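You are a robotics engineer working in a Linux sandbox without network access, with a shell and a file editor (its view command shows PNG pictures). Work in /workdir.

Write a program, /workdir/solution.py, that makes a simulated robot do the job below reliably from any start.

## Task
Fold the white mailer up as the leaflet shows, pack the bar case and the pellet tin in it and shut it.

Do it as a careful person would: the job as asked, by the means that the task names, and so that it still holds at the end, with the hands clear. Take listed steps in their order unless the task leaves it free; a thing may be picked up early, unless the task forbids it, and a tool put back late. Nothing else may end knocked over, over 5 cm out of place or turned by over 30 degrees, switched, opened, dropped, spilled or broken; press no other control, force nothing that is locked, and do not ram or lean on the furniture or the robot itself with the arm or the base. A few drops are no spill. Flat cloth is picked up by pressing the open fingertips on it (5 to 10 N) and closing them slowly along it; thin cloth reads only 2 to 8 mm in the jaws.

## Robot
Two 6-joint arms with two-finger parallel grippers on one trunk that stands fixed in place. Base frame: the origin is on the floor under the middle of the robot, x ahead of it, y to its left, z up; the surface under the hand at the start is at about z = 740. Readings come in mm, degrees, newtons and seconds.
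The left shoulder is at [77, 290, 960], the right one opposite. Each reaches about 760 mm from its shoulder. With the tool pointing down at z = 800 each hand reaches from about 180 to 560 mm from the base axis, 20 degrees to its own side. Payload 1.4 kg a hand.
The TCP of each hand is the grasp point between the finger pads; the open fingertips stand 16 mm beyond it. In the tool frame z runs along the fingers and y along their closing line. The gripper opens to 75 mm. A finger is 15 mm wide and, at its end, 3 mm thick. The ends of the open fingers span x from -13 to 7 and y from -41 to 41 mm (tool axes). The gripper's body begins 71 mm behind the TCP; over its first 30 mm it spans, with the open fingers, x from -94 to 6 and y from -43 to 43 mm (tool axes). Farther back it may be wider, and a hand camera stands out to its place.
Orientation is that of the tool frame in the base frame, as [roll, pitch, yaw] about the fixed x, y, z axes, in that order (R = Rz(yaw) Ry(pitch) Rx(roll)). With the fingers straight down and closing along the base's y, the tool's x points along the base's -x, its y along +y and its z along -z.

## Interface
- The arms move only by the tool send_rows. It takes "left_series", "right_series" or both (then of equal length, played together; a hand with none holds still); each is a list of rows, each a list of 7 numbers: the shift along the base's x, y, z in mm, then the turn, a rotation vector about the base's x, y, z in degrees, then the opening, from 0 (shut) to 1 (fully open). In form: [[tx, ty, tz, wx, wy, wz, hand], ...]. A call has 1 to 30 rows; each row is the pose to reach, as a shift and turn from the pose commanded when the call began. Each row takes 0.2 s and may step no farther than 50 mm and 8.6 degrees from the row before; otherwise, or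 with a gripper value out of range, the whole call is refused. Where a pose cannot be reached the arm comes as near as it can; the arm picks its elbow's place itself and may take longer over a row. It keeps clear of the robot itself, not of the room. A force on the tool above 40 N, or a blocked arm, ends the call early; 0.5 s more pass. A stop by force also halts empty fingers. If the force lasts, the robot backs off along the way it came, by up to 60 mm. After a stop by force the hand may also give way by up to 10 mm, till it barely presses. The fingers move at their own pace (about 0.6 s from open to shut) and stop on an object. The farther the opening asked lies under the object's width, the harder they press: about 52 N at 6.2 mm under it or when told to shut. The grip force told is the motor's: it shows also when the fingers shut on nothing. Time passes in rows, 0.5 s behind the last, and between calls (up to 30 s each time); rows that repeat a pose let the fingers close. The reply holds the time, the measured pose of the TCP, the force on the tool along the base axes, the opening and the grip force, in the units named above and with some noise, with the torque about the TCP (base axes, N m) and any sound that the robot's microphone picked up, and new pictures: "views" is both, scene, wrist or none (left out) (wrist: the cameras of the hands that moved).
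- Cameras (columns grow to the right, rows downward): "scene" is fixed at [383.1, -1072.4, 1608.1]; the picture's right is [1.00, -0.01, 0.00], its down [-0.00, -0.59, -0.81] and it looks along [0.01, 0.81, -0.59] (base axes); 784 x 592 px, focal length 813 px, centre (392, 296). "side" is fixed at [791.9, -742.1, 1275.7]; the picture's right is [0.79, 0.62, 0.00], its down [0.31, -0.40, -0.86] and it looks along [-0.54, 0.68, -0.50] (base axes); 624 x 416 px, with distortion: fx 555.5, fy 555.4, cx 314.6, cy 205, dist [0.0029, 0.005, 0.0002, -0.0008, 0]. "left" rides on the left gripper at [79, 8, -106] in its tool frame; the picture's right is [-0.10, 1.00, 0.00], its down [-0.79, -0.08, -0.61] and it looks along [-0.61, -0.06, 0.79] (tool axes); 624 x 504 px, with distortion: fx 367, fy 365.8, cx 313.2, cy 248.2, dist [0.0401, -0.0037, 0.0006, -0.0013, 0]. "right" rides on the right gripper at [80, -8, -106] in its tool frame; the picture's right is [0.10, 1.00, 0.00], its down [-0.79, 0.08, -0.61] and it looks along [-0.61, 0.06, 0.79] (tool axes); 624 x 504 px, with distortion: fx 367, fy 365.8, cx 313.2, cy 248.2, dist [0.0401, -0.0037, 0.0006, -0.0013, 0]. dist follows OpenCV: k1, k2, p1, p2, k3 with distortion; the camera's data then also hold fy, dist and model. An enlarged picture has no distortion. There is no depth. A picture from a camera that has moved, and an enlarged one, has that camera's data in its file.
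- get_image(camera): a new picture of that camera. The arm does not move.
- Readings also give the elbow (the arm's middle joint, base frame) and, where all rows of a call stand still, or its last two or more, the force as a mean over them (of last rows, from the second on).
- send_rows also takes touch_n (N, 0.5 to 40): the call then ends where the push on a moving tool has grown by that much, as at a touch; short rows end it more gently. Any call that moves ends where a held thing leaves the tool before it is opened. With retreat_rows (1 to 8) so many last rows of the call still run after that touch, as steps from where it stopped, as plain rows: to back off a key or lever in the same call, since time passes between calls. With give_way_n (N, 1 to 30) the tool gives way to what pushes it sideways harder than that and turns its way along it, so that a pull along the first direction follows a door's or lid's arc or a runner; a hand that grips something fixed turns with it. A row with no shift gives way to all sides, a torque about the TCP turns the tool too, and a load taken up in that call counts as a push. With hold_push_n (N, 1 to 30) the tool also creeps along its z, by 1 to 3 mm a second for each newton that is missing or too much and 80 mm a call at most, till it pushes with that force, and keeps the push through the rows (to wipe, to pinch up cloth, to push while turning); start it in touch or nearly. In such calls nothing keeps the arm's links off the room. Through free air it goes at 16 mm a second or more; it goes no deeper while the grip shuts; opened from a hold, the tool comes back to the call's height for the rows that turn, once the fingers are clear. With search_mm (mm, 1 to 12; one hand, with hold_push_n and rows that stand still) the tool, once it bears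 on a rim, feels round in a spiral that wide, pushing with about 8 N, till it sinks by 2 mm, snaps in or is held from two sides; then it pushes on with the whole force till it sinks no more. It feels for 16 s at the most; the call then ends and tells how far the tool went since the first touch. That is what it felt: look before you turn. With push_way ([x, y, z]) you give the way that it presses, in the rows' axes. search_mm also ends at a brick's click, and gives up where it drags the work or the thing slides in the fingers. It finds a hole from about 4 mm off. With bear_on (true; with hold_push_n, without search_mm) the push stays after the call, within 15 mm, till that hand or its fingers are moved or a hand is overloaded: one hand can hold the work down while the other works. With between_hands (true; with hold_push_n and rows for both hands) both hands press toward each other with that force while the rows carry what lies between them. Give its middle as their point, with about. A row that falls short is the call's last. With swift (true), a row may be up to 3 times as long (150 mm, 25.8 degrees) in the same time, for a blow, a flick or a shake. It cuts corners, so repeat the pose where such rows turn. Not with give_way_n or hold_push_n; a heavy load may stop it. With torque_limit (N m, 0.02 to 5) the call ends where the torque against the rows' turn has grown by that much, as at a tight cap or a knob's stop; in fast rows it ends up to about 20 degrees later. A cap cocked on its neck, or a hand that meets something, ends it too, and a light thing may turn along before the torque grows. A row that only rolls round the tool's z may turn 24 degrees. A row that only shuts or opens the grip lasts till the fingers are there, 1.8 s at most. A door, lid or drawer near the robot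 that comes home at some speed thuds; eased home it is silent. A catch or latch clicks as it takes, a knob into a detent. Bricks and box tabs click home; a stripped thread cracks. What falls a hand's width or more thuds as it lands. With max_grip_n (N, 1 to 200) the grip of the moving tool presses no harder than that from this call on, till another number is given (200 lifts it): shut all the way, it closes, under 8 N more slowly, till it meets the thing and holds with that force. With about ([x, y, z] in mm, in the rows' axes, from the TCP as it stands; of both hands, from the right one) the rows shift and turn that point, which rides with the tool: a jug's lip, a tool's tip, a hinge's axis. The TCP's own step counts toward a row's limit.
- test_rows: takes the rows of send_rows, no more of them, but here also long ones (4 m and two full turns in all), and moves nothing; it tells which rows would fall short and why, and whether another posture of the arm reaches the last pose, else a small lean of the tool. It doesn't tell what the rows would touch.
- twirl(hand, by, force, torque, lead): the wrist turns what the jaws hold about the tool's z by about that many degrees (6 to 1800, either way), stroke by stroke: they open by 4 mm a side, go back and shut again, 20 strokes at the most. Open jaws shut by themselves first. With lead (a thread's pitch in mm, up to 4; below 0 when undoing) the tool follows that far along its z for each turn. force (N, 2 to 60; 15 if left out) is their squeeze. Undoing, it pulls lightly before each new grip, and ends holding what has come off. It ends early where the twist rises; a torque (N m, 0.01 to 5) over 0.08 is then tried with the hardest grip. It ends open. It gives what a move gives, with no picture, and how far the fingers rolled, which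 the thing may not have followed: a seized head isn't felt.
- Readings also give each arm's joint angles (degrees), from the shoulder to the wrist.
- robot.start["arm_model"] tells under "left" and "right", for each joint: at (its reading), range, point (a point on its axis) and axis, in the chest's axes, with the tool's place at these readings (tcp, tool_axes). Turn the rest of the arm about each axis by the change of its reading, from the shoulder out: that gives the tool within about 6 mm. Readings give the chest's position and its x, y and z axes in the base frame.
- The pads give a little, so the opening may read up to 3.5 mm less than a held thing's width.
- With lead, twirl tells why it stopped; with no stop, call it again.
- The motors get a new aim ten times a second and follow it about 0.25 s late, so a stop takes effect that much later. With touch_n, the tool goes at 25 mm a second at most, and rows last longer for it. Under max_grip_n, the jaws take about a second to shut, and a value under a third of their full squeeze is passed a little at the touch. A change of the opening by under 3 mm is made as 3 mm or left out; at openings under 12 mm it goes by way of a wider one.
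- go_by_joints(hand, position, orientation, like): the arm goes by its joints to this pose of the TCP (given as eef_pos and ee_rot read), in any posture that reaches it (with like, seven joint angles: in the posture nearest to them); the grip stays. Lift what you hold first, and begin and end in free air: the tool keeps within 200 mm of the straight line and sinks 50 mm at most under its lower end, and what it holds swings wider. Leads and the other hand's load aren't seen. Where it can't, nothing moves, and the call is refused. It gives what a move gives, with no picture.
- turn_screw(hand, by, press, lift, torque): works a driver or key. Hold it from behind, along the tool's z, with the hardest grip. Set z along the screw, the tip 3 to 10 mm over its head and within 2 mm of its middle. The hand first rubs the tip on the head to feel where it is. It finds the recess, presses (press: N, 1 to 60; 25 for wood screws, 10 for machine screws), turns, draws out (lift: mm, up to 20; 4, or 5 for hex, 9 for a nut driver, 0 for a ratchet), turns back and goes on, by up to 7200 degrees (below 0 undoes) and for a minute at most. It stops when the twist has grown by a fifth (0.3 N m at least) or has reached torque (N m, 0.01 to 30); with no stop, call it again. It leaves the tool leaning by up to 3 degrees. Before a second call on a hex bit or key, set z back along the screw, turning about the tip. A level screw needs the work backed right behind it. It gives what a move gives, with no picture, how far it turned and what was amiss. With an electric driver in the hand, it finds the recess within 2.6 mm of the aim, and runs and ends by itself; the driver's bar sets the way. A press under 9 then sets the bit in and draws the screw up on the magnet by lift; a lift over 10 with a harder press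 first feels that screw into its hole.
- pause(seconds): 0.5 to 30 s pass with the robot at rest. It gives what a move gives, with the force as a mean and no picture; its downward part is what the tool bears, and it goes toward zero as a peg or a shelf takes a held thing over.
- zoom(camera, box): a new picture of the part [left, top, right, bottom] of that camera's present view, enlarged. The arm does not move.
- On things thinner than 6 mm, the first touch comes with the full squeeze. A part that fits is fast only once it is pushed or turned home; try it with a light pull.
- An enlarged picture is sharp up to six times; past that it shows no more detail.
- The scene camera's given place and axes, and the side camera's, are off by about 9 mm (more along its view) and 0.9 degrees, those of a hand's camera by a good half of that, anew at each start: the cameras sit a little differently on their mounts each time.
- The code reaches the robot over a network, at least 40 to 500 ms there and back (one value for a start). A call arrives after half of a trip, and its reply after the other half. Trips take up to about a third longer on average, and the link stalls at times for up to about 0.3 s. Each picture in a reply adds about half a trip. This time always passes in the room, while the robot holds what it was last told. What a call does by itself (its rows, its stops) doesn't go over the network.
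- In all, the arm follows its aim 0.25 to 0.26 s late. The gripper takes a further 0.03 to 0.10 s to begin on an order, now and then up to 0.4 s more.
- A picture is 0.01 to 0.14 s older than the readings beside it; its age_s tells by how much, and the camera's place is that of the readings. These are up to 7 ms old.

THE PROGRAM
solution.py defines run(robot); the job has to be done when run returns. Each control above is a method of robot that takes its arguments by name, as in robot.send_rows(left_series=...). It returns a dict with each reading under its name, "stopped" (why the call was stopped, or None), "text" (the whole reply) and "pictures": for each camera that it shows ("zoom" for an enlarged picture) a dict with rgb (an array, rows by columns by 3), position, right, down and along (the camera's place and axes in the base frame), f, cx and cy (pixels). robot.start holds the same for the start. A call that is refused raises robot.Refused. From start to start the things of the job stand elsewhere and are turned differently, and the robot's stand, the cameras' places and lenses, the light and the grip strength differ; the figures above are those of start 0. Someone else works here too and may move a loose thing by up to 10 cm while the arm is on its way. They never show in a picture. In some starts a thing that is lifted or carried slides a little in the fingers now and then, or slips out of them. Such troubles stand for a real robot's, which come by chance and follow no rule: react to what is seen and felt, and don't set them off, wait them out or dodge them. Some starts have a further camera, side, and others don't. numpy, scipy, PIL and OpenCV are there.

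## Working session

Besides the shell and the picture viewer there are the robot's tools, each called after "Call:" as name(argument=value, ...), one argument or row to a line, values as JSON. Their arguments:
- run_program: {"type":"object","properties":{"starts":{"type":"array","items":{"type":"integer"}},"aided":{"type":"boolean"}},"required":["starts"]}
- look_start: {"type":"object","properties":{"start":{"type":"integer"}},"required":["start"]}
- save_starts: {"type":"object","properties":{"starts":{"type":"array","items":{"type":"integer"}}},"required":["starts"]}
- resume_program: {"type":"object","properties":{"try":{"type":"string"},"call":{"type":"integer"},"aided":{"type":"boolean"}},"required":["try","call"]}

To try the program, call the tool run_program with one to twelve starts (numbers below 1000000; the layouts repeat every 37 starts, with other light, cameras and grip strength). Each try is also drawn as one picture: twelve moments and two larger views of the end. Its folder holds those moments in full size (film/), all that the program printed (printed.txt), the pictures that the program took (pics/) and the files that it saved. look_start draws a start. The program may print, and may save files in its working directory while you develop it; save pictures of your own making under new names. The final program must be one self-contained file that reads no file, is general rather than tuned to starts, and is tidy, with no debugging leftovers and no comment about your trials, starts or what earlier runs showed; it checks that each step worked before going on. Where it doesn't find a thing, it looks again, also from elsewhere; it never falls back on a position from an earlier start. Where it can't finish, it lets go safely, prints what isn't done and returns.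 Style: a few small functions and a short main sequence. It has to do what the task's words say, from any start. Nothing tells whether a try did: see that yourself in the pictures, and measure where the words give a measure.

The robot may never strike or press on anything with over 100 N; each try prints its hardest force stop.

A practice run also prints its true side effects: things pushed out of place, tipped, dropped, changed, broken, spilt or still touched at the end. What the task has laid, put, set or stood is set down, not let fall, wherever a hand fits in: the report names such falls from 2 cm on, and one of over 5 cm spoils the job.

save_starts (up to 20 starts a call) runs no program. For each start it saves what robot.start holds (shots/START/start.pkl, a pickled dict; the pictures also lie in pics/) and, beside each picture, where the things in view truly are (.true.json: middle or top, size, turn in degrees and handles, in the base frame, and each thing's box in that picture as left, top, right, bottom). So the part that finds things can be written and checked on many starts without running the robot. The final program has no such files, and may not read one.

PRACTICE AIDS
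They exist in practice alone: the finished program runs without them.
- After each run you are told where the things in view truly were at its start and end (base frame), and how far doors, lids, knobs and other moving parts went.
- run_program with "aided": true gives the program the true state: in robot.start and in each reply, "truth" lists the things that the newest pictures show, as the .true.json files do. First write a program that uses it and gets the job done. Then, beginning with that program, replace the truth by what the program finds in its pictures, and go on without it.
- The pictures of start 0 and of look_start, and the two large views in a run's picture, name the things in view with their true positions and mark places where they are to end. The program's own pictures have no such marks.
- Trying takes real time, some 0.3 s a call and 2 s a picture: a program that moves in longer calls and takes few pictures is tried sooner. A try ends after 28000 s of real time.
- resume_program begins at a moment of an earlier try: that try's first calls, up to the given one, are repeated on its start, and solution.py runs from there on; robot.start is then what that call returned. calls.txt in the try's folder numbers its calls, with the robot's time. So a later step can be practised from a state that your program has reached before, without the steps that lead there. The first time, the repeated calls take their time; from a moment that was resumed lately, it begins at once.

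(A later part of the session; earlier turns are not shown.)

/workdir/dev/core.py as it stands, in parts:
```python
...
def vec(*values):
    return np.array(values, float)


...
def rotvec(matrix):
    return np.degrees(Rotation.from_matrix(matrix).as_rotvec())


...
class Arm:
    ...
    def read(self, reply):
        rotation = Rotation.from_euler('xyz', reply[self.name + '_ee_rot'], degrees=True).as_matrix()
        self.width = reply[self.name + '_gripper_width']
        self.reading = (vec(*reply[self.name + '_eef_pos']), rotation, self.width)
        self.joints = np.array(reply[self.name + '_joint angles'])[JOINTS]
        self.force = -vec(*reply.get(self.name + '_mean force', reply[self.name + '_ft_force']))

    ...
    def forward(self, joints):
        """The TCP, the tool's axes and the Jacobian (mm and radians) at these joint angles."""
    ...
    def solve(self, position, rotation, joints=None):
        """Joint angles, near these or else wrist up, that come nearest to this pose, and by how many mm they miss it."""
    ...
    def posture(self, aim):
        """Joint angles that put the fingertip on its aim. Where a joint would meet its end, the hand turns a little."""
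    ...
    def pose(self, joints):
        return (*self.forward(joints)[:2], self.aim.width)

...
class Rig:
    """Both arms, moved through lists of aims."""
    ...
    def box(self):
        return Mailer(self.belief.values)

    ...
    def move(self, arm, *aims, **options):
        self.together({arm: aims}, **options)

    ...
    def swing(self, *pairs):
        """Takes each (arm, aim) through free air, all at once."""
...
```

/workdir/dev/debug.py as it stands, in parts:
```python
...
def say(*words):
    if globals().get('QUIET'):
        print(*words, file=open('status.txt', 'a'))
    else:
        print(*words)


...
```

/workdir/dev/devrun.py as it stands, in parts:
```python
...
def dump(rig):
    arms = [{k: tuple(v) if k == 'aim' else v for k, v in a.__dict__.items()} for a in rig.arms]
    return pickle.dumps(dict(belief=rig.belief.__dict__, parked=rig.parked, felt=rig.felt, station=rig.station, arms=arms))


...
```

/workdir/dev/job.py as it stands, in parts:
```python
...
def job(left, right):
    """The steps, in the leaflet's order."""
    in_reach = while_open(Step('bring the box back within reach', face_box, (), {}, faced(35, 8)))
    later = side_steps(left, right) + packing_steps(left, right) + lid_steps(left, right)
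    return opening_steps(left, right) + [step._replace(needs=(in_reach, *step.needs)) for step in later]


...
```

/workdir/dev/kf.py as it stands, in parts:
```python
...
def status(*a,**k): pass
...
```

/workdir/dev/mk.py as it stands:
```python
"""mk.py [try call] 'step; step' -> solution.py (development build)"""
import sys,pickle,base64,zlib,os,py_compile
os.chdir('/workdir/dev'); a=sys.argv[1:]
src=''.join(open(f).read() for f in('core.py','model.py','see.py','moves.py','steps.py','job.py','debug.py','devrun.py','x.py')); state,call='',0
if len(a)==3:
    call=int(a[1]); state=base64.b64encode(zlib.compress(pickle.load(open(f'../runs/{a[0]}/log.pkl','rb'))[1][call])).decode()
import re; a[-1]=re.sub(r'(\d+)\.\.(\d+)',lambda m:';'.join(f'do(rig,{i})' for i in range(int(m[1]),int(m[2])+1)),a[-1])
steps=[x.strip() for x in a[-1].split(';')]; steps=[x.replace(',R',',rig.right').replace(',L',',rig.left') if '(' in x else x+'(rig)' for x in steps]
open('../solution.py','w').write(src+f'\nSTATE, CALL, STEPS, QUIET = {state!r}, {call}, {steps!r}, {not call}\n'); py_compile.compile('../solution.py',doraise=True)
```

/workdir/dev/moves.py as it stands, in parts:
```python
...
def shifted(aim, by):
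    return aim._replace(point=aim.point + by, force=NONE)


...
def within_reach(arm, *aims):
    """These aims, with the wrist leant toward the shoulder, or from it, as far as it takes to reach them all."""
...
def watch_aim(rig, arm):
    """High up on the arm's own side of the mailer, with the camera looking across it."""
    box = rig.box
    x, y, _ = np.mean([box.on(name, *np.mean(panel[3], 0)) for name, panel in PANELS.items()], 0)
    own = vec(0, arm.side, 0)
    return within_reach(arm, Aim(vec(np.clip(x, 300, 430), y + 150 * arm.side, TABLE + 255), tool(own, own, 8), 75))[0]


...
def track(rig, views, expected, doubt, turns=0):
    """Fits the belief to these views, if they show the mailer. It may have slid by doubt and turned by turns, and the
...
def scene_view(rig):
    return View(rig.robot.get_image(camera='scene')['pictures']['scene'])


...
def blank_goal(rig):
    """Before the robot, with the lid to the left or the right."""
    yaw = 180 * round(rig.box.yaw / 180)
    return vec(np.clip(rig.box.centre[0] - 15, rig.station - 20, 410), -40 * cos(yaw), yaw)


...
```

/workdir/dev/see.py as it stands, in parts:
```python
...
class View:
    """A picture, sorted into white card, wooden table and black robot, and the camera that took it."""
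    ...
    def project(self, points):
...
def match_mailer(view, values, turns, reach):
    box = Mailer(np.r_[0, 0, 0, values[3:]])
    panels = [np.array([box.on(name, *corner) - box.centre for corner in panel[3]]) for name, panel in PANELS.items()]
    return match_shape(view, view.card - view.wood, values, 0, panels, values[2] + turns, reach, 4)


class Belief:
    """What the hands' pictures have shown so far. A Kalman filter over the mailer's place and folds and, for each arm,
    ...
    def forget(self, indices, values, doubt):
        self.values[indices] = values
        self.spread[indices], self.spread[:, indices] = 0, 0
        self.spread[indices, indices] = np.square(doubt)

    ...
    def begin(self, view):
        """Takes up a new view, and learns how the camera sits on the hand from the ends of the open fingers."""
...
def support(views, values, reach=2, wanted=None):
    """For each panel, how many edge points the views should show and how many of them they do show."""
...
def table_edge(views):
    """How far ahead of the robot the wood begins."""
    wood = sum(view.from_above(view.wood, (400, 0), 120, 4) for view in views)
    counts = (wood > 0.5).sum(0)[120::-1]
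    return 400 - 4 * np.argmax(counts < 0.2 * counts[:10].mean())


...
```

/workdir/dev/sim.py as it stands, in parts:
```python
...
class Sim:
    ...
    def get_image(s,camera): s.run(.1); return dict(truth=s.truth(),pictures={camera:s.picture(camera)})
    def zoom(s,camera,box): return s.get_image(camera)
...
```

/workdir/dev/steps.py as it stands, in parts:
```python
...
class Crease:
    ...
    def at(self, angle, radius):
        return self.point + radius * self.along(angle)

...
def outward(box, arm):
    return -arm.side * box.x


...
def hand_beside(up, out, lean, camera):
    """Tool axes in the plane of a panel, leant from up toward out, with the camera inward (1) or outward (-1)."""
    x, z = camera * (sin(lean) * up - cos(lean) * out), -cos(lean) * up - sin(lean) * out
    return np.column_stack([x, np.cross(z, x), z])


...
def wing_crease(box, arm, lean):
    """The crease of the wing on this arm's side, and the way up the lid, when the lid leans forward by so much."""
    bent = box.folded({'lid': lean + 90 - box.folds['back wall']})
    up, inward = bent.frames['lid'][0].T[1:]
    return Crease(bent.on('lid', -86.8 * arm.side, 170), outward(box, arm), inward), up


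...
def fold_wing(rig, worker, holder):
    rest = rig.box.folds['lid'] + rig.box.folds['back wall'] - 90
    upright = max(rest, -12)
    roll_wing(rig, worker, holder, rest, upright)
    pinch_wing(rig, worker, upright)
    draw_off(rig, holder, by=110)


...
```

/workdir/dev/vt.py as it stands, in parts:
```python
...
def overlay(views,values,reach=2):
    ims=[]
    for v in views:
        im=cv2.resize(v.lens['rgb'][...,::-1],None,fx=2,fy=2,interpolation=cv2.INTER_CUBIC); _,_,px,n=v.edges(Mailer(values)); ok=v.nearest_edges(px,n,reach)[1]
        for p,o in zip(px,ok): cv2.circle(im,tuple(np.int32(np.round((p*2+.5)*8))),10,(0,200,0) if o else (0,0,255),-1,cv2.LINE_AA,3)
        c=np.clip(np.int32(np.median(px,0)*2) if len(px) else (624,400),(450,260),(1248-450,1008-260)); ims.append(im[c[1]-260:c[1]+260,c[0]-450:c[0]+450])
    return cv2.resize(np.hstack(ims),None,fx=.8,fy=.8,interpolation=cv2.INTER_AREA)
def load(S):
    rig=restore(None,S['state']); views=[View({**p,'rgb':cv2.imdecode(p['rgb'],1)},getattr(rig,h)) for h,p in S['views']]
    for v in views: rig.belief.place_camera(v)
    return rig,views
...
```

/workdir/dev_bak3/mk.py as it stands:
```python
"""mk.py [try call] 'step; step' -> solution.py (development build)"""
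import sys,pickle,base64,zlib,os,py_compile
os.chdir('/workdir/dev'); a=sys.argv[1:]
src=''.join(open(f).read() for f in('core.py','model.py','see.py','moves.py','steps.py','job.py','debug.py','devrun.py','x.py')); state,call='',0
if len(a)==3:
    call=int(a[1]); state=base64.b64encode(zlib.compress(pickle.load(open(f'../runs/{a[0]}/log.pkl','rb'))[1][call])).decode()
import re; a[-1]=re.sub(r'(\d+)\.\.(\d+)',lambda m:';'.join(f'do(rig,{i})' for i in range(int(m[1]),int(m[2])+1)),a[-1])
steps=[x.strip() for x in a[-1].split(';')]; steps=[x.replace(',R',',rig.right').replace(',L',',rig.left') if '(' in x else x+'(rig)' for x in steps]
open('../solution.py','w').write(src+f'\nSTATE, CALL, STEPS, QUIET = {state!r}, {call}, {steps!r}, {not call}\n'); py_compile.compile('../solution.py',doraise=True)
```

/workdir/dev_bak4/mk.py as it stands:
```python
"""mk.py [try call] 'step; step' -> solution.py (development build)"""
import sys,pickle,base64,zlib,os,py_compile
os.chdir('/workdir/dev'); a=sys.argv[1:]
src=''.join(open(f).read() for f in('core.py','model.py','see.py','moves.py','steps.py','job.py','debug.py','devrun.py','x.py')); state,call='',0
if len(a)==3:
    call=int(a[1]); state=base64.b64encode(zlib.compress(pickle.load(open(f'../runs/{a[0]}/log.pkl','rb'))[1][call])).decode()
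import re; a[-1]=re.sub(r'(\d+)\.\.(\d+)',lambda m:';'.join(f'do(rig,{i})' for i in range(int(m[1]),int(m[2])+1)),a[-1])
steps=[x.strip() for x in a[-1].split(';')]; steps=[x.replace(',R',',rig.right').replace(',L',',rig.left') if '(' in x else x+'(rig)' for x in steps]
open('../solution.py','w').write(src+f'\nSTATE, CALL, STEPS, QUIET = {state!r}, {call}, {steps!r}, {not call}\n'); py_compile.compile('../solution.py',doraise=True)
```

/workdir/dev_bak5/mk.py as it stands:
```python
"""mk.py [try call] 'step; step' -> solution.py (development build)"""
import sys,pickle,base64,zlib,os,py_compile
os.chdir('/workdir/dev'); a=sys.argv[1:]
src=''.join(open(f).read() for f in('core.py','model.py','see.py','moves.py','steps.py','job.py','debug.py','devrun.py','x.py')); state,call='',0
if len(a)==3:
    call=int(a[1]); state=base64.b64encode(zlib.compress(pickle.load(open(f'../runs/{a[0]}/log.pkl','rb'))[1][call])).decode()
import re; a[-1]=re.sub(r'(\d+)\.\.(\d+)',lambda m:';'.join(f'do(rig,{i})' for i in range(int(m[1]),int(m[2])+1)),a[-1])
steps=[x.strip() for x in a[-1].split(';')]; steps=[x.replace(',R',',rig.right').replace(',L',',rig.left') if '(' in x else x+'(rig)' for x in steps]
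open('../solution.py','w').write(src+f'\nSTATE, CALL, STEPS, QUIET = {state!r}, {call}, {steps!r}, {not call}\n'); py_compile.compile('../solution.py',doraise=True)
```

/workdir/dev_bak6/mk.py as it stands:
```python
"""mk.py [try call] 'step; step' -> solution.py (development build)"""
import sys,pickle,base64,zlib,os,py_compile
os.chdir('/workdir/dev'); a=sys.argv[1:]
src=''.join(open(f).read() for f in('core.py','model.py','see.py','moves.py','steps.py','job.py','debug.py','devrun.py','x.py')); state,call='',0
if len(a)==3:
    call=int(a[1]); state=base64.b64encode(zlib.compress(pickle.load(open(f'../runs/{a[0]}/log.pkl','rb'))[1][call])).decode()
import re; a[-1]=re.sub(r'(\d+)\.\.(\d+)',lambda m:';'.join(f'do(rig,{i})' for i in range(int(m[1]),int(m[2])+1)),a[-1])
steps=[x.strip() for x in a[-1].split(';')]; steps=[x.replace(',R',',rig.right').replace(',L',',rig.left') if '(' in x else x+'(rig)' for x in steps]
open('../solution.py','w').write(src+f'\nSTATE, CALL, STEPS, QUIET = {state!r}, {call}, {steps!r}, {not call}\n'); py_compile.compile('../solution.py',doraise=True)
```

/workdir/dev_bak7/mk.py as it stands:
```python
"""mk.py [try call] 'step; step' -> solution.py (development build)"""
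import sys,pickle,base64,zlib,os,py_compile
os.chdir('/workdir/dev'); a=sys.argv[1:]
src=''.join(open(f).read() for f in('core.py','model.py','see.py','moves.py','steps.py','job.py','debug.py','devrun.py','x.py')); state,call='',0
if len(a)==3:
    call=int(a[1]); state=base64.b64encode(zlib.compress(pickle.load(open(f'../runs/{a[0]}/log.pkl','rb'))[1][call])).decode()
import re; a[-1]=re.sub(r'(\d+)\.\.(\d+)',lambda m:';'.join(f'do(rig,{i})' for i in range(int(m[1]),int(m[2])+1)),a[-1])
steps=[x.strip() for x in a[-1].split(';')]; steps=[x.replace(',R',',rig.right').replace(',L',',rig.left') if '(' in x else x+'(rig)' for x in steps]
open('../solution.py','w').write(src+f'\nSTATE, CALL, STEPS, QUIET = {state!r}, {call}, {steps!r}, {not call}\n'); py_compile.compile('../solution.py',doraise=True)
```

Call:
run_program(
  starts=[115],
  aided=true,
)

```text
start 115: the program ran to its end; ended at 696 s after 296 calls; force stops 0; side effects: none; picture: runs/038_start115/film.png
truly, at the start (base frame, mm): white mailer middle [445.0, -133.0, 741.0], turned -118.0 degrees; bar case middle [571.0, 193.0, 748.0], turned -64.0 degrees; white mailer inside top [449.0, -134.0, 743.0], turned -118.0 degrees; pellet tin middle [498.0, -456.0, 748.0], turned 138.0 degrees; white mailer right inner wall middle [352.0, -305.0, 741.0], turned to 0.0 degrees (shut 90.0, open 0.0); white mailer right wall top middle [368.0, -276.0, 741.0], turned to 0.0 degrees (shut 90.0, open 0.0); white mailer right outer wall middle [384.0, -246.0, 741.0], turned to -0.0 degrees (shut 90.0, open 0.0); white mailer right front ear middle [316.0, -198.0, 741.0], turned to -0.0 degrees (shut 90.0, open 0.0); white mailer right back ear middle [462.0, -276.0, 741.0], turned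 to 0.0 degrees (shut 90.0, open 0.0)
truly, at the end (base frame, mm): white mailer middle [353.0, 2.0, 741.0], turned -91.0 degrees; bar case middle [383.0, -1.0, 751.0], turned -91.0 degrees; white mailer inside top [357.0, 2.0, 743.0], turned -91.0 degrees; pellet tin middle [336.0, 3.0, 751.0], turned 155.0 degrees; white mailer right wall top middle [351.0, -93.0, 803.0], turned to 81.3 degrees (shut 90.0, open 0.0); white mailer left wall top middle [355.0, 97.0, 803.0], turned to 81.2 degrees (shut 90.0, open 0.0); white mailer right lid wing middle [353.0, -80.0, 778.0], turned to 101.5 degrees (shut 90.0, open 0.0); white mailer right outer wall middle [351.0, -96.0, 772.0], turned to 89.6 degrees (shut 90.0, open 0.0); white mailer right inner wall middle [351.0, -89.0, 774.0], turned to 97.9 degrees (shut 90.0, open 0.0); white mailer left lid wing middle [356.0, 85.0, 778.0], turned to 101.5 degrees (shut 90.0, open 0.0); white mailer right back ear middle [381.0, -94.0, 770.0], turned to 89.5 degrees (shut 90.0, open 0.0); white mailer left outer wall middle [355.0, 101.0, 772.0], turned to 89.6 degrees (shut 90.0, open 0.0); white mailer left inner wall middle [355.0, 93.0, 774.0], turned to 98.1 degrees (shut 90.0, open 0.0); white mailer left back ear middle [385.0, 97.0, 770.0], turned to 89.5 degrees (shut 90.0, open 0.0); white mailer right front ear middle [321.0, -92.0, 771.0], turned to 89.5 degrees (shut 90.0, open 0.0); white mailer left front ear middle [325.0, 98.0, 771.0], turned to 89.5 degrees (shut 90.0, open 0.0)
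truly, parts that move: white mailer right inner wall turns from 90 (shut) to 0 (open) degrees: 0 at the start, 0 to 107.8 on the way, 97.9 at the end; white mailer right wall top turns from 90 (shut) to 0 (open) degrees: 0 at the start, -0.1 to 99 on the way, 81.3 at the end; white mailer right outer wall turns from 90 (shut) to 0 (open) degrees: -0 at the start, -0.1 to 90.4 on the way, 89.6 at the end; white mailer right front ear turns from 90 (shut) to 0 (open) degrees: -0 at the start, -27.9 to 172 on the way, 89.5 at the end; white mailer right back ear turns from 90 (shut) to 0 (open) degrees: 0 at the start, -46.5 to 167.4 on the way, 89.5 at the end; white mailer left front ear turns from 90 (shut) to 0 (open) degrees: -0 at the start, -27.9 to 172 on the way, 89.5 at the end; white mailer front wall turns from 90 (shut) to 0 (open) degrees: 0 at the start, 0 to 146.9 on the way, 89.3 at the end; white mailer left outer wall turns from 90 (shut) to 0 (open) degrees: -0 at the start, -0.1 to 90.4 on the way, 89.6 at the end
```

```bash
cd /workdir; cat runs/038_start115/printed.txt; awk '/do\(rig,12\)/{f=1} f' runs/038_start115/status.txt | cut -c1-230; grep -n '==' runs/038_start115/status.txt | tr '\n' ' '; diff <(cut -d' ' -f1,2,4 runs/038_start115/calls.txt) <(cut -d' ' -f1,2,4 runs/037_start115/calls.txt) | head -8
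```

```text
== 221 do(rig,12)
pellet tin [ 373. -475.    0.] [ 376. -475.    0.]:
fetched: @p0,-14,84 | R -3,-12,87 e -3,4,2 F -2,1,-0 w51
in: at354,7,-91 @p0,-17,11 | R -4,-10,15 e -4,4,5 F -2,3,-1 w51
laid: @b1,31,10,0 @p0,-16,10 | R -3,-10,9 e -3,4,2 F 0,-0,-0 w66
seen: box 367,10,270 FW89 BW90 lid-25 RFE90 RBE84 ROW89 RWT72 RIW85 LFE84 LBE83 LOW86 LWT84 LIW87 |
packed [  2. -18.   0.]:
== 239 do(rig,13)
gripped: BW90 lid-16 TF0 | L -43,-7,3 e 2,-0,0 F -1,0,-12 | R 32,91,189 e -3,4,2 F -0,-1,-0 w2
rolled: BW88 lid-43 TF104 | R 31,110,152 e -4,2,6 F -0,2,-2 w2
let go: BW89 lid-28 TF52 | R 106,108,161 e -4,3,4 F 1,-0,0 w40
seen: box 367,12,270 FW89 BW90 lid-31 TF55 RFE90 RBE84 ROW89 RWT71 RIW84 LFE84 LBE83 LOW86 LWT84 LIW87 |
== 249 do(rig,14)
gripped: RLW-0 BW90 @b1,31,11,0 | R 106,68,121 e -5,3,5 F -1,-1,-0 w2
rolled: RLW89 lid-13 TF44 @b1,31,10,0 @p0,-17,10 | L -42,-6,4 e 3,1,1 F -2,-2,-11 | R 85,48,128 e -1,6,7 F -1,1,1 w2
let go: RLW43 lid-18 @p0,-17,9 | R 147,25,167 e -4,5,4 F -0,-1,1 w45
pinched: at355,8,-91 RLW172 lid-13 @b2,31,11,0 @p1,-17,10 | R 49,63,123 e -2,3,6 F -1,0,-1 w10
let go: RLW102 lid-23 | R 129,42,157 e -2,5,2 F -0,2,-0
seen: box 367,12,271 FW89 BW91 lid-26 TF48 RFE90 RBE85 RLW102 ROW89 RWT70 RIW84 LFE84 LBE84 LOW85 LWT83 LIW87 | @b2,31,10,0
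== 264 do(rig,15)
gripped: lid-13 @b2,31,11,0 | L -105,69,124 e 6,5,8 F 0,-0,-0 w2 | R 46,-5,7 e 1,2,4 F 0,-1,-17
rolled: LLW89 @b2,31,10,0 | L -81,49,132 e 6,8,11 F 3,4,-4 w2
let go: BW89 lid-18 LLW44 @p1,-17,9 | L -145,26,168 e 6,7,4 F -1,-0,0 w44
pinched: at356,7,-91 BW90 lid-12 LLW172 @p0,-17,10 | L -49,64,124 e 3,5,7 F 2,0,-1 w8
let go: lid-23 LLW102 @p0,-17,9 | L -127,43,158 e 5,7,2 F -0,0,0
seen: box 369,10,270 FW89 BW89 lid-22 TF45 RFE90 RBE84 RLW102 ROW89 RWT69 RIW84 LFE84 LBE83 LLW101 LOW85 LWT83 LIW87 | @p0,-17,10
== 279 do(rig,16)
lid: at356,7,-92 BW91 lid42 TF66 @p1,-17,10 | L -183,86,136 e 3,8,4 F -0,1,0 | R -0,-47,138 e -0,5,4 F 1,-1,-2 w69
lid: at360,7,-92 lid45 TF76 @b2,30,10,0 @p1,-18,10 | L 9,59,45 e 5,1,3 F -0,-3,0 | R -1,-46,126 e -1,6,4 F 0,0,-2 w64
lid: lid48 TF87 @p1,-17,10 | R -0,-43,116 e -0,3,4 F -0,2,-2 w57
lid: lid50 TF101 | R -1,-39,108 e -1,1,6 F 1,3,-2 w50
lid: at362,7,-91 lid53 TF116 @b2,31,10,-1 @p0,-17,10 | L 11,59,47 e 7,1,5 F -0,-4,-0 | R -1,-31,101 e -1,1,5 F 2,4,-5 w45
lid: at363,7,-91 lid61 @b2,30,10,0 | R -2,-35,86 e -2,2,5 F 1,4,-2 w45
lid: at363,6,-91 lid73 @b0,31,10,0 @p-1,-17,10 | R -1,-37,66 e -1,2,2 F -0,4,-3 w45
lid: at353,2,-91 lid92 TF88 @b2,30,10,0 | L -182,83,135 e 4,5,3 F 0,0,1 | R 6,-8,66 e 6,-2,3 F -1,1,-17 w54
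astray ['BW', 'FW', 'LBE', 'LFE', 'LOW', 'RFE'] 377 354:
seen: box 366,5,270 FW90 BW91 lid88 TF104 RFE90 RBE85 RLW102 ROW93 RWT70 RIW84 LFE84 LBE83 LLW101 LOW91 LWT84 LIW87 |
== 296 do(rig,17)
2:== 16 do(rig,0) 4:== 32 do(rig,1) 6:== 46 do(rig,2) 18:== 68 do(rig,3) 29:== 92 do(rig,4) 37:== 114 do(rig,5) 41:== 123 do(rig,6) 45:== 135 do(rig,7) 49:== 147 do(rig,8) 60:== 175 do(rig,9) 69:== 196 do(rig,10) 75:== 213 do(rig,11) 82:== 221 do(rig,12) 89:== 239 do(rig,13) 94:== 249 do(rig,14) 101:== 264 do(rig,15) 108:== 279 do(rig,16) 119:== 296 do(rig,17) 2,3c2,3
< 2 3.9 send_rows
< 3 4.0 get_image
---
> 2 4.0 send_rows
> 3 4.1 get_image
10,11c10,11
< 10 10.6 get_image
```

```bash
cd /workdir; ls runs/037_start115; cat runs/037_start115/pics/346_left.json | head -c 1200; echo; ls runs/037_start115/pics | grep png | tr '\n' ' '; echo; grep -n get_image runs/037_start115/calls.txt | cut -d: -f2 | cut -d' ' -f1 | tr '\n' ' '; cat dev/base.py | head -40; cat dev/vt.py
```

```text
calls.txt
film
film.png
pics
printed.txt
solution.py
{"position": [375.4, 253.2, 1098.6], "right": [0.9849, -0.1611, 0.0633], "down": [-0.1565, -0.6723, 0.7236], "along": [-0.074, -0.7225, -0.6874], "f": 367.0, "cx": 313.2, "cy": 248.2, "fy": 365.8, "dist": [0.0401, -0.0037, 0.0006, -0.0013, 0], "model": "radial", "age_s": 0.037}
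000_left.png 000_right.png 000_scene.png 000_side.png 001_scene.png 003_left.png 004_right.png 007_left.png 008_right.png 010_left.png 011_right.png 014_left.png 015_right.png 017_left.png 018_right.png 019_scene.png 021_left.png 024_left.png 027_left.png 039_scene.png 041_right.png 045_right.png 068_left.png 069_right.png 082_left.png 083_right.png 112_left.png 113_right.png 138_left.png 139_right.png 149_left.png 150_right.png 163_left.png 164_right.png 176_left.png 177_right.png 207_left.png 208_right.png 231_left.png 232_right.png 235_left.png 238_left.png 249_left.png 250_right.png 257_left.png 258_right.png 262_right.png 265_right.png 273_left.png 274_right.png 277_right.png 280_right.png 292_left.png 293_right.png 303_left.png 304_right.png 319_left.png 320_right.png 337_left.png 338_right.png 346_left.png 347_right.png 362_left.png 363_right.png 378_left.png 379_right.png 394_left.png 395_right.png 410_left.png 411_right.png 
1 3 4 6 7 9 10 12 13 15 16 17 19 21 24 33 35 38 56 57 67 68 91 92 113 114 122 123 134 135 146 147 174 175 196 197 200 203 213 214 221 222 225 228 236 237 240 243 254 255 264 265 279 280 295 296 304 305 319 320 334 335 349 350 364 365 import time, pickle
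import numpy as np
import cv2
from scipy.spatial.transform import Rotation as Rot
np.set_printoptions(precision=1, suppress=True, linewidth=200)
A=lambda *a: np.array(a,float)
def unit(v):
    v=np.asarray(v,float); return v/np.linalg.norm(v)
def rot(axis,deg): return Rot.from_rotvec(unit(axis)*np.radians(deg)).as_matrix()
def rotvec(R): return np.degrees(Rot.from_matrix(R).as_rotvec())
def frame(z,x):
    z=unit(z); x=np.asarray(x,float); x=unit(x-z*(x@z)); return np.column_stack([x,np.cross(z,x),z])
DOWN=frame([0,0,-1],[-1,0,0])
class Rig:
    def __init__(s,robot,cmd=None):
        s.r=robot; s.last=robot.start; s.cmd={}; s.n=0
        for h in('left','right'):
            p,R=s.pose(h); s.cmd[h]=[p,R,s.last[h+'_gripper_width']/75]
        if cmd: s.cmd=cmd
        s.truth={}; s.take(robot.start)
    def take(s,r):
        if 'left_eef_pos' in r: s.last=r
        t=r.get('truth')
        if t:
            for x in (t['things'] if isinstance(t,dict) else t): s.truth[x['name'].replace('white mailer ','')]=x
        return r
    def pose(s,h):
        return np.array(s.last[h+'_eef_pos'],float),Rot.from_euler('xyz',s.last[h+'_ee_rot'],degrees=True).as_matrix()
    def go(s,views='none',step=40,turn=8,n=1,hold=0,kw={},**paths):
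        """paths: hand=[(p,R,g),...] waypoints (None keeps); both hands have equally many"""
        seq={h:[] for h in paths}; cur={h:list(s.cmd[h]) for h in paths}
        for i in range(len(next(iter(paths.values())))):
            tgt={h:[c if v is None else v for v,c in zip(paths[h][i],cur[h])] for h in paths}
            k=n
            for h in paths:
                k=max(k,int(np.ceil(np.linalg.norm(tgt[h][0]-cur[h][0])/step)),int(np.ceil(np.linalg.norm(rotvec(tgt[h][1]@cur[h][1].T))/turn)))
            for h in paths:
                w=rotvec(tgt[h][1]@cur[h][1].T)
                for j in range(1,k+1):
                    f=j/k
"""vt.py try[:call] ... : replays the recorded surveys; overlay of the last in /tmp/m.png"""
import sys,time,glob
exec(''.join(open(f).read() for f in('core.py','model.py','see.py','moves.py','steps.py','job.py','debug.py','devrun.py')))
def overlay(views,values,reach=2):
    ims=[]
    for v in views:
        im=cv2.resize(v.lens['rgb'][...,::-1],None,fx=2,fy=2,interpolation=cv2.INTER_CUBIC); _,_,px,n=v.edges(Mailer(values)); ok=v.nearest_edges(px,n,reach)[1]
        for p,o in zip(px,ok): cv2.circle(im,tuple(np.int32(np.round((p*2+.5)*8))),10,(0,200,0) if o else (0,0,255),-1,cv2.LINE_AA,3)
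        c=np.clip(np.int32(np.median(px,0)*2) if len(px) else (624,400),(450,260),(1248-450,1008-260)); ims.append(im[c[1]-260:c[1]+260,c[0]-450:c[0]+450])
    return cv2.resize(np.hstack(ims),None,fx=.8,fy=.8,interpolation=cv2.INTER_AREA)
def load(S):
    rig=restore(None,S['state']); views=[View({**p,'rgb':cv2.imdecode(p['rgb'],1)},getattr(rig,h)) for h,p in S['views']]
    for v in views: rig.belief.place_camera(v)
    return rig,views
if __name__=='__main__':
  status=lambda r,t,s=True:print('  ',t,end=' ') if s else None
  for arg in sys.argv[1:]:
    name,_,call=arg.partition(':')
    for f in sorted(glob.glob(f'../runs/{name}*/log.pkl')):
      L=pickle.load(open(f,'rb'))
      for S in (L[2] if len(L)>2 else []):
        if call and S['n']!=int(call) or len(S['views'])<2: continue
        rig,views=load(S); t=time.time(); ex=S['args'][0]; ex|={'right front ear':-25,'left front ear':-25} if set(ex)=={'front wall','lid'} else {}; ok=_track(rig,views,*S['args'])
        if not ok: ok=2*_track(rig,views,ex,40,90)
        so,me=support(views,rig.belief.values).sum(1); F=rig.box.folds
        print(f[8:-8],S['n'],int(ok),f'{me:.0f}/{so:.0f}',_f(rig.belief.values[:3]),*[f'{_short(k)}{F[k]:.0f}/{v:.0f}' for k,v in S['truth'].items() if abs(F[k]-v)>3 or k in ex],f'{time.time()-t:.1f}s')
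        cv2.imwrite('/tmp/m.png',overlay(views,rig.belief.values))
```

```bash
cd /workdir/dev; cat > rp.py <<'E'
"""rp.py try : rebuilds the belief of a try of the final build from its pictures (pairs of survey pictures and their steps)"""
import sys,json,glob
exec(''.join(open(f).read() for f in('core.py','model.py','see.py','moves.py','steps.py','job.py','debug.py')))
from PIL import Image
import pickle
exec(open('vt.py').read().split('def load')[0].split("devrun.py')))")[1])
def rig_for(start):
    class R: pass
    R.start=start; return Rig(R)
def view_of(rig,f,mounts):
    p=json.load(open(f[:-4]+'.json')); p['rgb']=np.array(Image.open(f).convert('RGB')); name=f[:-4].split('_')[-1]
    if name in('scene','side'): return View(p)
    arm=getattr(rig,name); v=View(p,arm); Rm,tm=mounts[name]
    R=Rotation.from_matrix(v.axes@Rm.T).as_matrix(); arm.joints,miss=arm.solve(v.eye-R@tm,R); arm.width=75
    rig.belief.begin(v); return v
def mounts_of(rig,start):
    m={}
    for arm in rig.arms:
        v=View(start['pictures'][arm.name]); p,R,_=arm.forward(arm.joints); m[arm.name]=R.T@v.axes,R.T@(v.eye-p)
    return m
E
ls ../shots | tr '\n' ' '
```

```text
0 1 10 11 12 13 14 15 16 17 18 19 2 20 21 22 23 24 25 26 27 28 29 3 30 31 32 33 34 35 36 4 5 6 7 8 9 
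```

Call:
save_starts(
  starts=[115],
)

```text
shots/115: start.pkl, pics/000_scene.true.json, pics/000_right.true.json, pics/000_left.true.json, pics/000_side.true.json
```

```bash
cd /workdir/dev; export OMP_NUM_THREADS=1; cat > r115.py <<'E'
exec(open('rp.py').read())
start=pickle.load(open('../shots/115/start.pkl','rb')); rig=rig_for(start); M=mounts_of(rig,start); D='../runs/037_start115/pics/'
F=lambda n:glob.glob(D+f'{n:03d}_*.png')[0]
V=lambda *ns:[view_of(rig,F(n),M) for n in ns]
rig.belief.forget(rig.belief.PLACE, match_mailer(V(1)[0], np.r_[400,0,0,rig.belief.values[3:]], np.arange(0,360,4),300)[1],(60,60,10))
for n in 3,4,7,8,10,11,14,15: track(rig,V(n),{},0,14)
vs=V(17,18); track(rig,vs,{},0); rig.station=np.clip(table_edge(vs)+78,360,410); print('station',rig.station,table_edge(vs))
S=job(*rig.arms)
def sv(n,i,place=None):
    if place is not None: rig.belief.values[:3]=place
    rig.views=vs=V(n,n+1); ex=S[i].expected
    ok=track(rig,vs,ex,10) or track(rig,vs,ex,40,90); status(rig,f'{n} {S[i].name} {ok} '+'%d/%d'%tuple(support(vs,rig.belief.values).sum(1)[::-1]))
    pickle.dump(rig.belief,open(f'/tmp/b{n}.pkl','wb'))
    cv2.imwrite(f'/tmp/o{n}.png',overlay(vs,rig.belief.values))
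    if n>290: print('    offs',rig.left.offsets.round(1),rig.right.offsets.round(1))
sv(68,3); sv(82,3,blank_goal(rig)); sv(112,4); sv(138,5); y=rig.belief.values[2]; sv(149,6,(rig.station,0,-90+360*round((y+90)/360)))
for n,i in (163,7),(176,8),(207,9),(231,10),(249,11),(257,12),(273,13),(292,13),(303,14),(319,15),(337,16): sv(n,i)
y=rig.belief.values[2]; sv(346,6,(rig.station,0,-90+360*round((y+90)/360)))
for n in 362,378,394,410: sv(n,16)
E
python3 r115.py | cut -c1-220
```

```text
station 360 272
met 53/607: box 456,-128,243 | | R 40,-31,256 e -413,11,23 F -1,1,-0
68 line the blank up True 582/658: box 398,-4,191 |
82 line the blank up True 519/606: box 392,27,183 | | L 5,-120,257 e 12,298,63 F 0,0,-0
112 fold the front wall True 665/774: box 394,23,182 FW88 lid15 RFE-14 LFE-13 | | L -3,-113,254 e -6,310,60 F 0,0,-0
astray ['BW', 'RBE', 'ROW'] 374 378: box 394,22,182 FW88 lid15 RFE-14 LFE-13 | | L -4,-103,254 e -7,321,60 F 0,0,-0
138 fold the back wall True 726/879: box 394,24,182 FW80 BW88 lid-28 RFE-14 RBE-30 LFE-13 LBE-29 | | L -4,-101,254 e -7,321,60 F 0,0,-0
149 turn the box to the robot True 669/718: box 357,-2,270 FW88 BW85 lid-29 RFE-14 RBE-29 LFE-13 LBE-29 |
163 fold the right ears True 702/760: box 358,-1,270 FW75 BW78 lid-28 RFE90 RBE87 LFE-13 LBE-29 |
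176 fold the left ears True 709/786: box 358,-2,270 FW74 BW66 lid-28 RFE90 RBE87 LFE88 LBE83 |
207 fold the right side wall True 607/656: box 355,9,272 FW88 BW90 lid-24 RFE90 RBE84 ROW87 RWT70 RIW84 LFE88 LBE82 |
231 fold the left side wall True 587/656: box 353,8,272 FW89 BW91 lid-25 RFE90 RBE84 ROW87 RWT68 RIW84 LFE85 LBE83 LOW86 LWT84 LIW87 |
249 pack the bar case True 598/655: box 354,10,272 FW89 BW90 lid-25 RFE90 RBE84 ROW87 RWT66 RIW84 LFE84 LBE83 LOW86 LWT84 LIW87 |
257 shove the bar case to the back True 589/649: box 350,11,274 FW89 BW91 lid-27 RFE90 RBE84 ROW87 RWT64 RIW83 LFE84 LBE83 LOW86 LWT84 LIW87 |
273 pack the pellet tin True 574/627: box 350,10,274 FW89 BW91 lid-27 RFE90 RBE84 ROW87 RWT63 RIW83 LFE84 LBE83 LOW86 LWT83 LIW86 |
292 pack the pellet tin True 576/627: box 353,10,274 FW89 BW91 lid-27 RFE90 RBE84 ROW87 RWT63 RIW83 LFE84 LBE83 LOW86 LWT82 LIW86 |
    offs [-0.9  0.7 -0.9 -0.9  0.   2.5] [ 0.1 -0.1 -0.5 -3.3 -1.  -1. ]
303 fold the tuck flap True 598/648: box 353,11,274 FW90 BW90 lid-32 TF54 RFE90 RBE83 ROW87 RWT62 RIW83 LFE84 LBE83 LOW86 LWT82 LIW86 |
    offs [-0.9  0.8 -1.  -0.8  0.   2.5] [ 0.1 -0.1 -0.5 -3.3 -1.  -1. ]
319 fold the right lid wing True 629/681: box 353,11,274 FW89 BW91 lid-29 TF51 RFE90 RBE83 RLW83 ROW86 RWT61 RIW83 LFE84 LBE84 LOW86 LWT81 LIW86 |
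    offs [-0.9  0.8 -1.  -0.8  0.   2.5] [ 0.1 -0.1 -0.4 -3.3 -1.1 -1. ]
astray ['RLW', 'lid'] 314 342:
337 fold the left lid wing True 607/662: box 367,23,283 FW90 BW90 lid-30 TF50 RFE90 RBE83 RLW101 ROW86 RWT60 RIW83 LFE85 LBE84 LOW86 LWT79 LIW86 |
    offs [-0.9  0.8 -1.1 -0.8  0.1  2.5] [ 0.1 -0.1 -0.5 -3.3 -1.1 -1. ]
346 turn the box to the robot True 629/680: box 356,-1,271 FW90 BW90 lid-29 TF50 RFE90 RBE83 RLW101 ROW87 RWT60 RIW83 LFE85 LBE84 LOW86 LWT78 LIW85 |
    offs [-0.9  0.9 -1.1 -0.8  0.1  2.5] [ 0.1 -0.1 -0.5 -3.3 -1.1 -1. ]
362 fold the left lid wing True 599/649: box 357,-3,270 FW89 BW90 lid-20 TF52 RFE90 RBE83 RLW101 ROW87 RWT59 RIW83 LFE84 LBE83 LLW22 LOW86 LWT77 LIW85 |
    offs [-0.9  0.9 -1.2 -0.8  0.1  2.5] [ 0.1 -0.1 -0.5 -3.3 -1.1 -1. ]
378 fold the left lid wing True 575/618: box 357,-3,269 FW89 BW90 lid-20 TF51 RFE90 RBE84 RLW101 ROW87 RWT59 RIW82 LFE83 LBE83 LLW22 LOW86 LWT76 LIW85 |
    offs [-0.9  0.9 -1.2 -0.7  0.1  2.5] [ 0.1 -0.1 -0.5 -3.3 -1.1 -1. ]
394 fold the left lid wing True 569/617: box 358,-3,269 FW89 BW91 lid-20 TF51 RFE90 RBE84 RLW101 ROW87 RWT58 RIW82 LFE83 LBE83 LLW19 LOW87 LWT75 LIW85 |
    offs [-0.9  0.9 -1.3 -0.7  0.1  2.5] [ 0.1 -0.  -0.5 -3.3 -1.1 -1. ]
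410 fold the left lid wing True 573/623: box 358,-3,269 FW89 BW90 lid-20 TF51 RFE90 RBE84 RLW101 ROW87 RWT57 RIW82 LFE83 LBE84 LLW20 LOW88 LWT74 LIW84 |
    offs [-0.9  1.  -1.3 -0.7  0.1  2.5] [ 0.1 -0.  -0.6 -3.3 -1.1 -1. ]
```

```bash
cd /workdir/dev; export OMP_NUM_THREADS=1; cat > r115b.py <<'E'
exec(open('rp.py').read())
exec(open('devrun.py').read().split('class LogRobot')[0])
start=pickle.load(open('../shots/115/start.pkl','rb')); rig=rig_for(start); M=mounts_of(rig,start); D='../runs/037_start115/pics/'
F=lambda n:glob.glob(D+f'{n:03d}_*.png')[0]
rig.station=360
rig.belief=pickle.load(open('/tmp/b337.pkl','rb')); rig.belief.values[:3]=360,0,270
for a in rig.arms: a.offsets=rig.belief.values[Belief.ARM[a.name][0]]
vs=[view_of(rig,F(n),M) for n in (346,347)]
for a in rig.arms:
    a.reading=(*a.forward(a.joints)[:2],75); a.wanted=a.joints
    j=a.posture(watch_aim(rig,a))-a.offsets; print(a.name,'wanted-read',(j-a.joints).round(2))
    a.aim=watch_aim(rig,a); a.travel=np.zeros(6); a.wanted=j+a.offsets; a.command=a.pose(j)
rig.belief=pickle.load(open('/tmp/b346.pkl','rb'))
rig.felt={'bar case set down','pellet tin set down'}; rig.parked={'bar case':vec(380,480,742),'pellet tin':vec(380,-480,742)}
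import os; pickle.dump(([],{305:dump(rig)}),open('../runs/037_start115/log.pkl','wb'))
def together(aims,**k):
    for a,L in aims.items():
        for aim in L:
            j=a.posture(aim); a.aim,a.wanted=aim,j; a.width=3; a.joints=j-a.offsets
            print(a.name[0],(rig.box.axes.T@(aim.point-rig.box.centre)).round(),aim.width,j.round(),np.linalg.norm(rotvec(a.forward(j)[1]@aim.axes.T)).round(1))
rig.together=together; rig.swing=lambda *p:together({a:[m] for a,m in p}); status=lambda r,t,s=0:print('--',t)
rig.robot.pause=lambda seconds:0
print(rig.left.limits.T)
fold_wing(rig,rig.left,rig.right)
E
python3 r115b.py | cut -c1-220
```

```text
left wanted-read [ 0.44  0.03 -0.76 -0.68  0.32  0.93]
right wanted-read [-0.24 -0.4   0.32 -0.17 -0.06  0.1 ]
[[-148.  -88.    2.  -88.    2. -118.]
 [ 173.  118.  175.   88.  178.  118.]]
r [ 45.  -7. 133.] 0 [ 43.   7. 123.  20.  84. -50.] 0.0
l [-170.   87.  147.] 60 [ -0.  37.  85.  68.  32. -88.] 0.0
r [45. -7. 33.] 0 [ 43.  22. 132.  -5.  84. -50.] 0.0
r [45. -7. 18.] 0 [ 43.  25. 133.  -8.  84. -50.] 0.0
r [45. -7. 11.] 0 [ 43.  26. 133. -10.  84. -50.] 0.0
r [45. -7.  6.] 0 [ 43.  27. 133. -11.  84. -50.] 0.0
r [45. -7.  3.] 0 [ 43.  28. 133. -12.  84. -50.] 0.0
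r [45. -7.  3.] 0 [ 43.  28. 133. -12.  84. -50.] 0.0
r [45. -7.  3.] 0 [ 43.  28. 133. -12.  84. -50.] 0.0
l [-111.   81.  111.] 60 [  8.  36.  95.  45.  31. -72.] 0.0
l [-111.   65.  116.] 30 [  9.  33. 100.  44.  32. -71.] 0.0
l [-111.   65.  116.] 0 [  9.  33. 100.  44.  32. -71.] 0.0
-- gripped
l [-111.   65.  116.] 0 [  9.  33. 100.  44.  32. -71.] 0.0
l [-110.   58.  118.] 0 [ 11.  19. 121.  12.  41. -40.] 0.0
l [-106.   52.  119.] 0 [ 17.  10. 133.  -5.  58. -18.] 0.0
l [-101.   46.  120.] 0 [ 25.   5. 138. -11.  78.  -1.] 0.0
l [-94.  43. 121.] 0 [ 34.   5. 136.  -7. 100.  15.] 0.0
l [-87.  42. 121.] 0 [ 42.  10. 128.   5. 119.  33.] 0.0
-- rolled
l [-97.  44. 121.] 0 [ 31.   4. 138.  -9.  91.   8.] 0.0
l [-104.   49.  120.] 0 [ 20.   7. 136.  -9.  67. -10.] 0.0
l [-105.   50.  120.] 45 [ 18.   9. 135.  -7.  61. -15.] 0.0
l [-151.   21.  164.] 45 [ 11.  -6. 137.   9.  56. -21.] 0.0
-- let go
l [-177.   59.  118.] 20 [-7. 45. 93. 64. 42. 81.] 0.0
l [-122.   59.  118.] 20 [ 2. 42. 97. 53. 40. 93.] 0.0
l [-112.   40.  122.] 35 [  3.  38. 104.  46.  39.  96.] 0.0
l [-99.  30. 123.] 55 [  5.  36. 106.  40.  39.  99.] 0.0
l [-84.  29. 123.] 55 [  8.  36. 106.  38.  39. 103.] 0.0
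l [-69.  35. 123.] 45 [ 10.  37. 106.  37.  39. 106.] 0.0
l [-57.  45. 121.] 28 [ 11.  37. 105.  35.  39. 109.] 0.0
l [-51.  60. 117.] 0 [ 12.  37. 105.  34.  39. 110.] 0.0
-- pinched
l [-57.  45. 121.] 35 [ 11.  38. 104.  36.  39. 109.] 0.0
l [-71.  34. 123.] 65 [  9.  39. 103.  39.  39. 105.] 0.0
l [-93.  31. 124.] 75 [  6.  39. 102.  43.  39. 100.] 0.0
l [-131.   37.  155.] 75 [ 0. 38. 96. 57. 40. 91.] 0.0
-- let go
r [45. -7.  5.] 0 [ 43.  27. 133. -11.  84. -50.] 0.0
r [ 45.  -7. 113.] 0 [ 43.   9. 125.  15.  84. -50.] 0.0
r [105.  -8. 133.] 0 [ 34.  -1. 131.  20.  79. -58.] 0.0
```

```bash
cd /workdir/dev; cat > x.py <<'E'
_status = status
def status(rig, tag, show=True):
    if tag in ('gripped', 'rolled', 'let go', 'pinched'):
        rig.robot.get_image(camera='left')
        v = scene_view(rig); c = v.project(rig.box.at(0, 30, 110)[None])[0]
        rig.robot.zoom(camera='scene', box=[int(c[0]-100), int(c[1]-80), int(c[0]+100), int(c[1]+80)])
    _status(rig, tag, show)
    say('     joints', rig.left.joints.round(), (rig.left.wanted - rig.left.offsets - rig.left.joints).round(1))
E
python3 mk.py 037_start115 305 'fold_wing(rig,L,R); survey(rig,{"left lid wing":95,"lid":-20}); status(rig,"seen")'
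```

```text
(no output)
```

Call:
resume_program(
  try="037_start115",
  call=305,
  aided=true,
)

```text
start 115: the program ran to its end; ended at 736 s after 30 calls; force stops 0; side effects: none; picture: runs/040_start115/film.png
truly, at the start (base frame, mm): white mailer middle [445.0, -133.0, 741.0], turned -118.0 degrees; bar case middle [571.0, 193.0, 748.0], turned -64.0 degrees; white mailer inside top [449.0, -134.0, 743.0], turned -118.0 degrees; pellet tin middle [498.0, -456.0, 748.0], turned 138.0 degrees; white mailer right inner wall middle [352.0, -305.0, 741.0], turned to 0.0 degrees (shut 90.0, open 0.0); white mailer right wall top middle [368.0, -276.0, 741.0], turned to 0.0 degrees (shut 90.0, open 0.0); white mailer right outer wall middle [384.0, -246.0, 741.0], turned to -0.0 degrees (shut 90.0, open 0.0); white mailer right front ear middle [316.0, -198.0, 741.0], turned to -0.0 degrees (shut 90.0, open 0.0); white mailer right back ear middle [462.0, -276.0, 741.0], turned to 0.0 degrees (shut 90.0, open 0.0)
truly, at the end (base frame, mm): white mailer middle [343.0, -5.0, 741.0], turned -91.0 degrees; bar case middle [373.0, -10.0, 751.0], turned -91.0 degrees; white mailer inside top [347.0, -5.0, 743.0], turned -91.0 degrees; pellet tin middle [325.0, -10.0, 751.0], turned 151.0 degrees; white mailer right lid wing middle [392.0, -88.0, 860.0], turned to 101.6 degrees (shut 90.0, open 0.0); white mailer left lid wing middle [410.0, 102.0, 855.0], turned to 18.3 degrees (shut 90.0, open 0.0); white mailer tuck flap middle [418.0, -6.0, 925.0], turned to 49.0 degrees (shut 90.0, open 0.0); white mailer right wall top middle [342.0, -100.0, 803.0], turned to 81.1 degrees (shut 90.0, open 0.0); white mailer lid middle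 [414.0, -6.0, 852.0], turned to -20.2 degrees (shut 90.0, open 0.0); white mailer left wall top middle [345.0, 90.0, 803.0], turned to 80.9 degrees (shut 90.0, open 0.0); white mailer right outer wall middle [342.0, -103.0, 772.0], turned to 89.6 degrees (shut 90.0, open 0.0); white mailer right inner wall middle [342.0, -96.0, 774.0], turned to 98.2 degrees (shut 90.0, open 0.0); white mailer right back ear middle [371.0, -101.0, 770.0], turned to 89.5 degrees (shut 90.0, open 0.0); white mailer right front ear middle [311.0, -99.0, 771.0], turned to 89.5 degrees (shut 90.0, open 0.0); white mailer left outer wall middle [345.0, 94.0, 772.0], turned to 89.6 degrees (shut 90.0, open 0.0); white mailer left inner wall middle [345.0, 86.0, 774.0], turned to 98.4 degrees (shut 90.0, open 0.0)
truly, parts that move: white mailer right inner wall turns from 90 (shut) to 0 (open) degrees: 0 at the start, 0 to 111.2 on the way, 98.2 at the end; white mailer right wall top turns from 90 (shut) to 0 (open) degrees: 0 at the start, -0.1 to 99.1 on the way, 81.1 at the end; white mailer right outer wall turns from 90 (shut) to 0 (open) degrees: -0 at the start, -0.1 to 90.4 on the way, 89.6 at the end; white mailer right front ear turns from 90 (shut) to 0 (open) degrees: -0 at the start, -27.9 to 172 on the way, 89.5 at the end; white mailer right back ear turns from 90 (shut) to 0 (open) degrees: 0 at the start, -52.2 to 168 on the way, 89.5 at the end; white mailer left front ear turns from 90 (shut) to 0 (open) degrees: -0 at the start, -27.9 to 171.9 on the way, 89.5 at the end; white mailer front wall turns from 90 (shut) to 0 (open) degrees: 0 at the start, 0 to 146.9 on the way, 89.5 at the end; white mailer left outer wall turns from 90 (shut) to 0 (open) degrees: -0 at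 the start, -0.2 to 90.4 on the way, 89.6 at the end
gripped: box 356,-1,271 FW90 BW90 lid-29 TF50 RFE90 RBE83 RLW101 ROW87 RWT60 RIW83 LFE85 LBE84 LOW86 LWT78 LIW85 | at343,-5,-91 RLW102 RWT81 LLW1 lid-28 RIW98 ROW90 RFE90 TF49 RBE90 FW90 BW91 LWT81 LIW98 LFE90 LBE90 LOW90 @b4,30,10,0 @p5,-18,10 | L -115,63,117 e -5,-2,1 F 0,-0,0 w2 | R 45,-9,7 e -0,-2,4 F -2,3,-20
     joints [  9.  32. 100.  46.  32. -76.] [ 0.5  0.1  0.3 -2.  -0.2  2.4]
rolled: LLW87 lid-12 BW90 | L -84,36,127 e 3,-6,6 F 1,3,-4 w2
     joints [ 43.   7. 130.   6. 117.  28.] [-0.   2.3 -1.1 -0.   2.5  1.7]
let go: LLW44 lid-20 BW89 | L -154,16,165 e -3,-5,2 F -0,-1,-0 w45
     joints [ 11.  -8. 138.  12.  55. -25.] [ 0.7  0.8  0.2 -2.4  0.9  1.5]
pinched: at344,-5,-91 LLW4 lid-11 BW91 @b4,29,10,0 @p5,-19,10 | L -56,61,121 e -4,1,4 F 1,-1,-0 w3
     joints [ 12.  35. 108.  32.  39. 107.] [ 0.7  1.4 -1.9  2.7  0.1  0.2]
let go: LLW18 lid-20 | L -135,34,155 e -4,-3,-0 F -0,1,0
     joints [ 0. 36. 99. 57. 40. 88.] [ 0.7  0.9 -1.8  1.1  0.2  0.5]
== 332 fold_wing(rig,rig.left,rig.right)
     joints [ 29.  11.  84.  78.  83. -65.] [ 0.2  0.6 -0.2 -1.  -0.3  0.5]
== 335 survey(rig,{"left lid wing":95,"lid":-20})
seen: box 357,-2,270 FW89 BW90 lid-20 TF50 RFE90 RBE84 RLW101 ROW87 RWT59 RIW83 LFE84 LBE83 LLW18 LOW85 LWT77 LIW85 | at343,-5,-91 @b4,30,10,0 @p5,-18,10
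     joints [ 29.  11.  84.  78.  83. -65.] [ 0.2  0.6 -0.2 -1.  -0.3  0.5]
== 335 status(rig,"seen")
```

```bash
cd /workdir/dev; cat > x.py <<'E'
def pinch_wing(rig, arm, upright):
    def push(angle, width, force=0, give=0):
        wing, up = wing_crease(rig.box, arm, upright + give)
        axes = hand_beside(up, wing.out, 50, 1)
        return within_reach(arm, wing.push(angle, 36, axes, force, width, np.sign(axes[:, 1] @ wing.toward)))[0]
    path = [push(*stage) for stage in ((20, 20, 0, -3), (50, 35, 1), (75, 55, 2, 2), (100, 55, 3, 1), (125, 45, 3), (150, 28, 2))]
    rig.swing((arm, *within_reach(arm, shifted(path[0], 55 * outward(rig.box, arm)))))
    status(rig, 'swung')
    for aim in path:
        rig.move(arm, aim, step=12)
        status(rig, 'push')
        rig.robot.get_image(camera='left')
E
python3 mk.py 040_start115 305 'roll_wing(rig,L,R,-29,-12); pinch_wing(rig,L,-12)' 2>&1 | tail -1; python3 mk.py 037_start115 305 'roll_wing(rig,L,R,-29,-12); pinch_wing(rig,L,-12)'
```

```text
KeyError: 305
```

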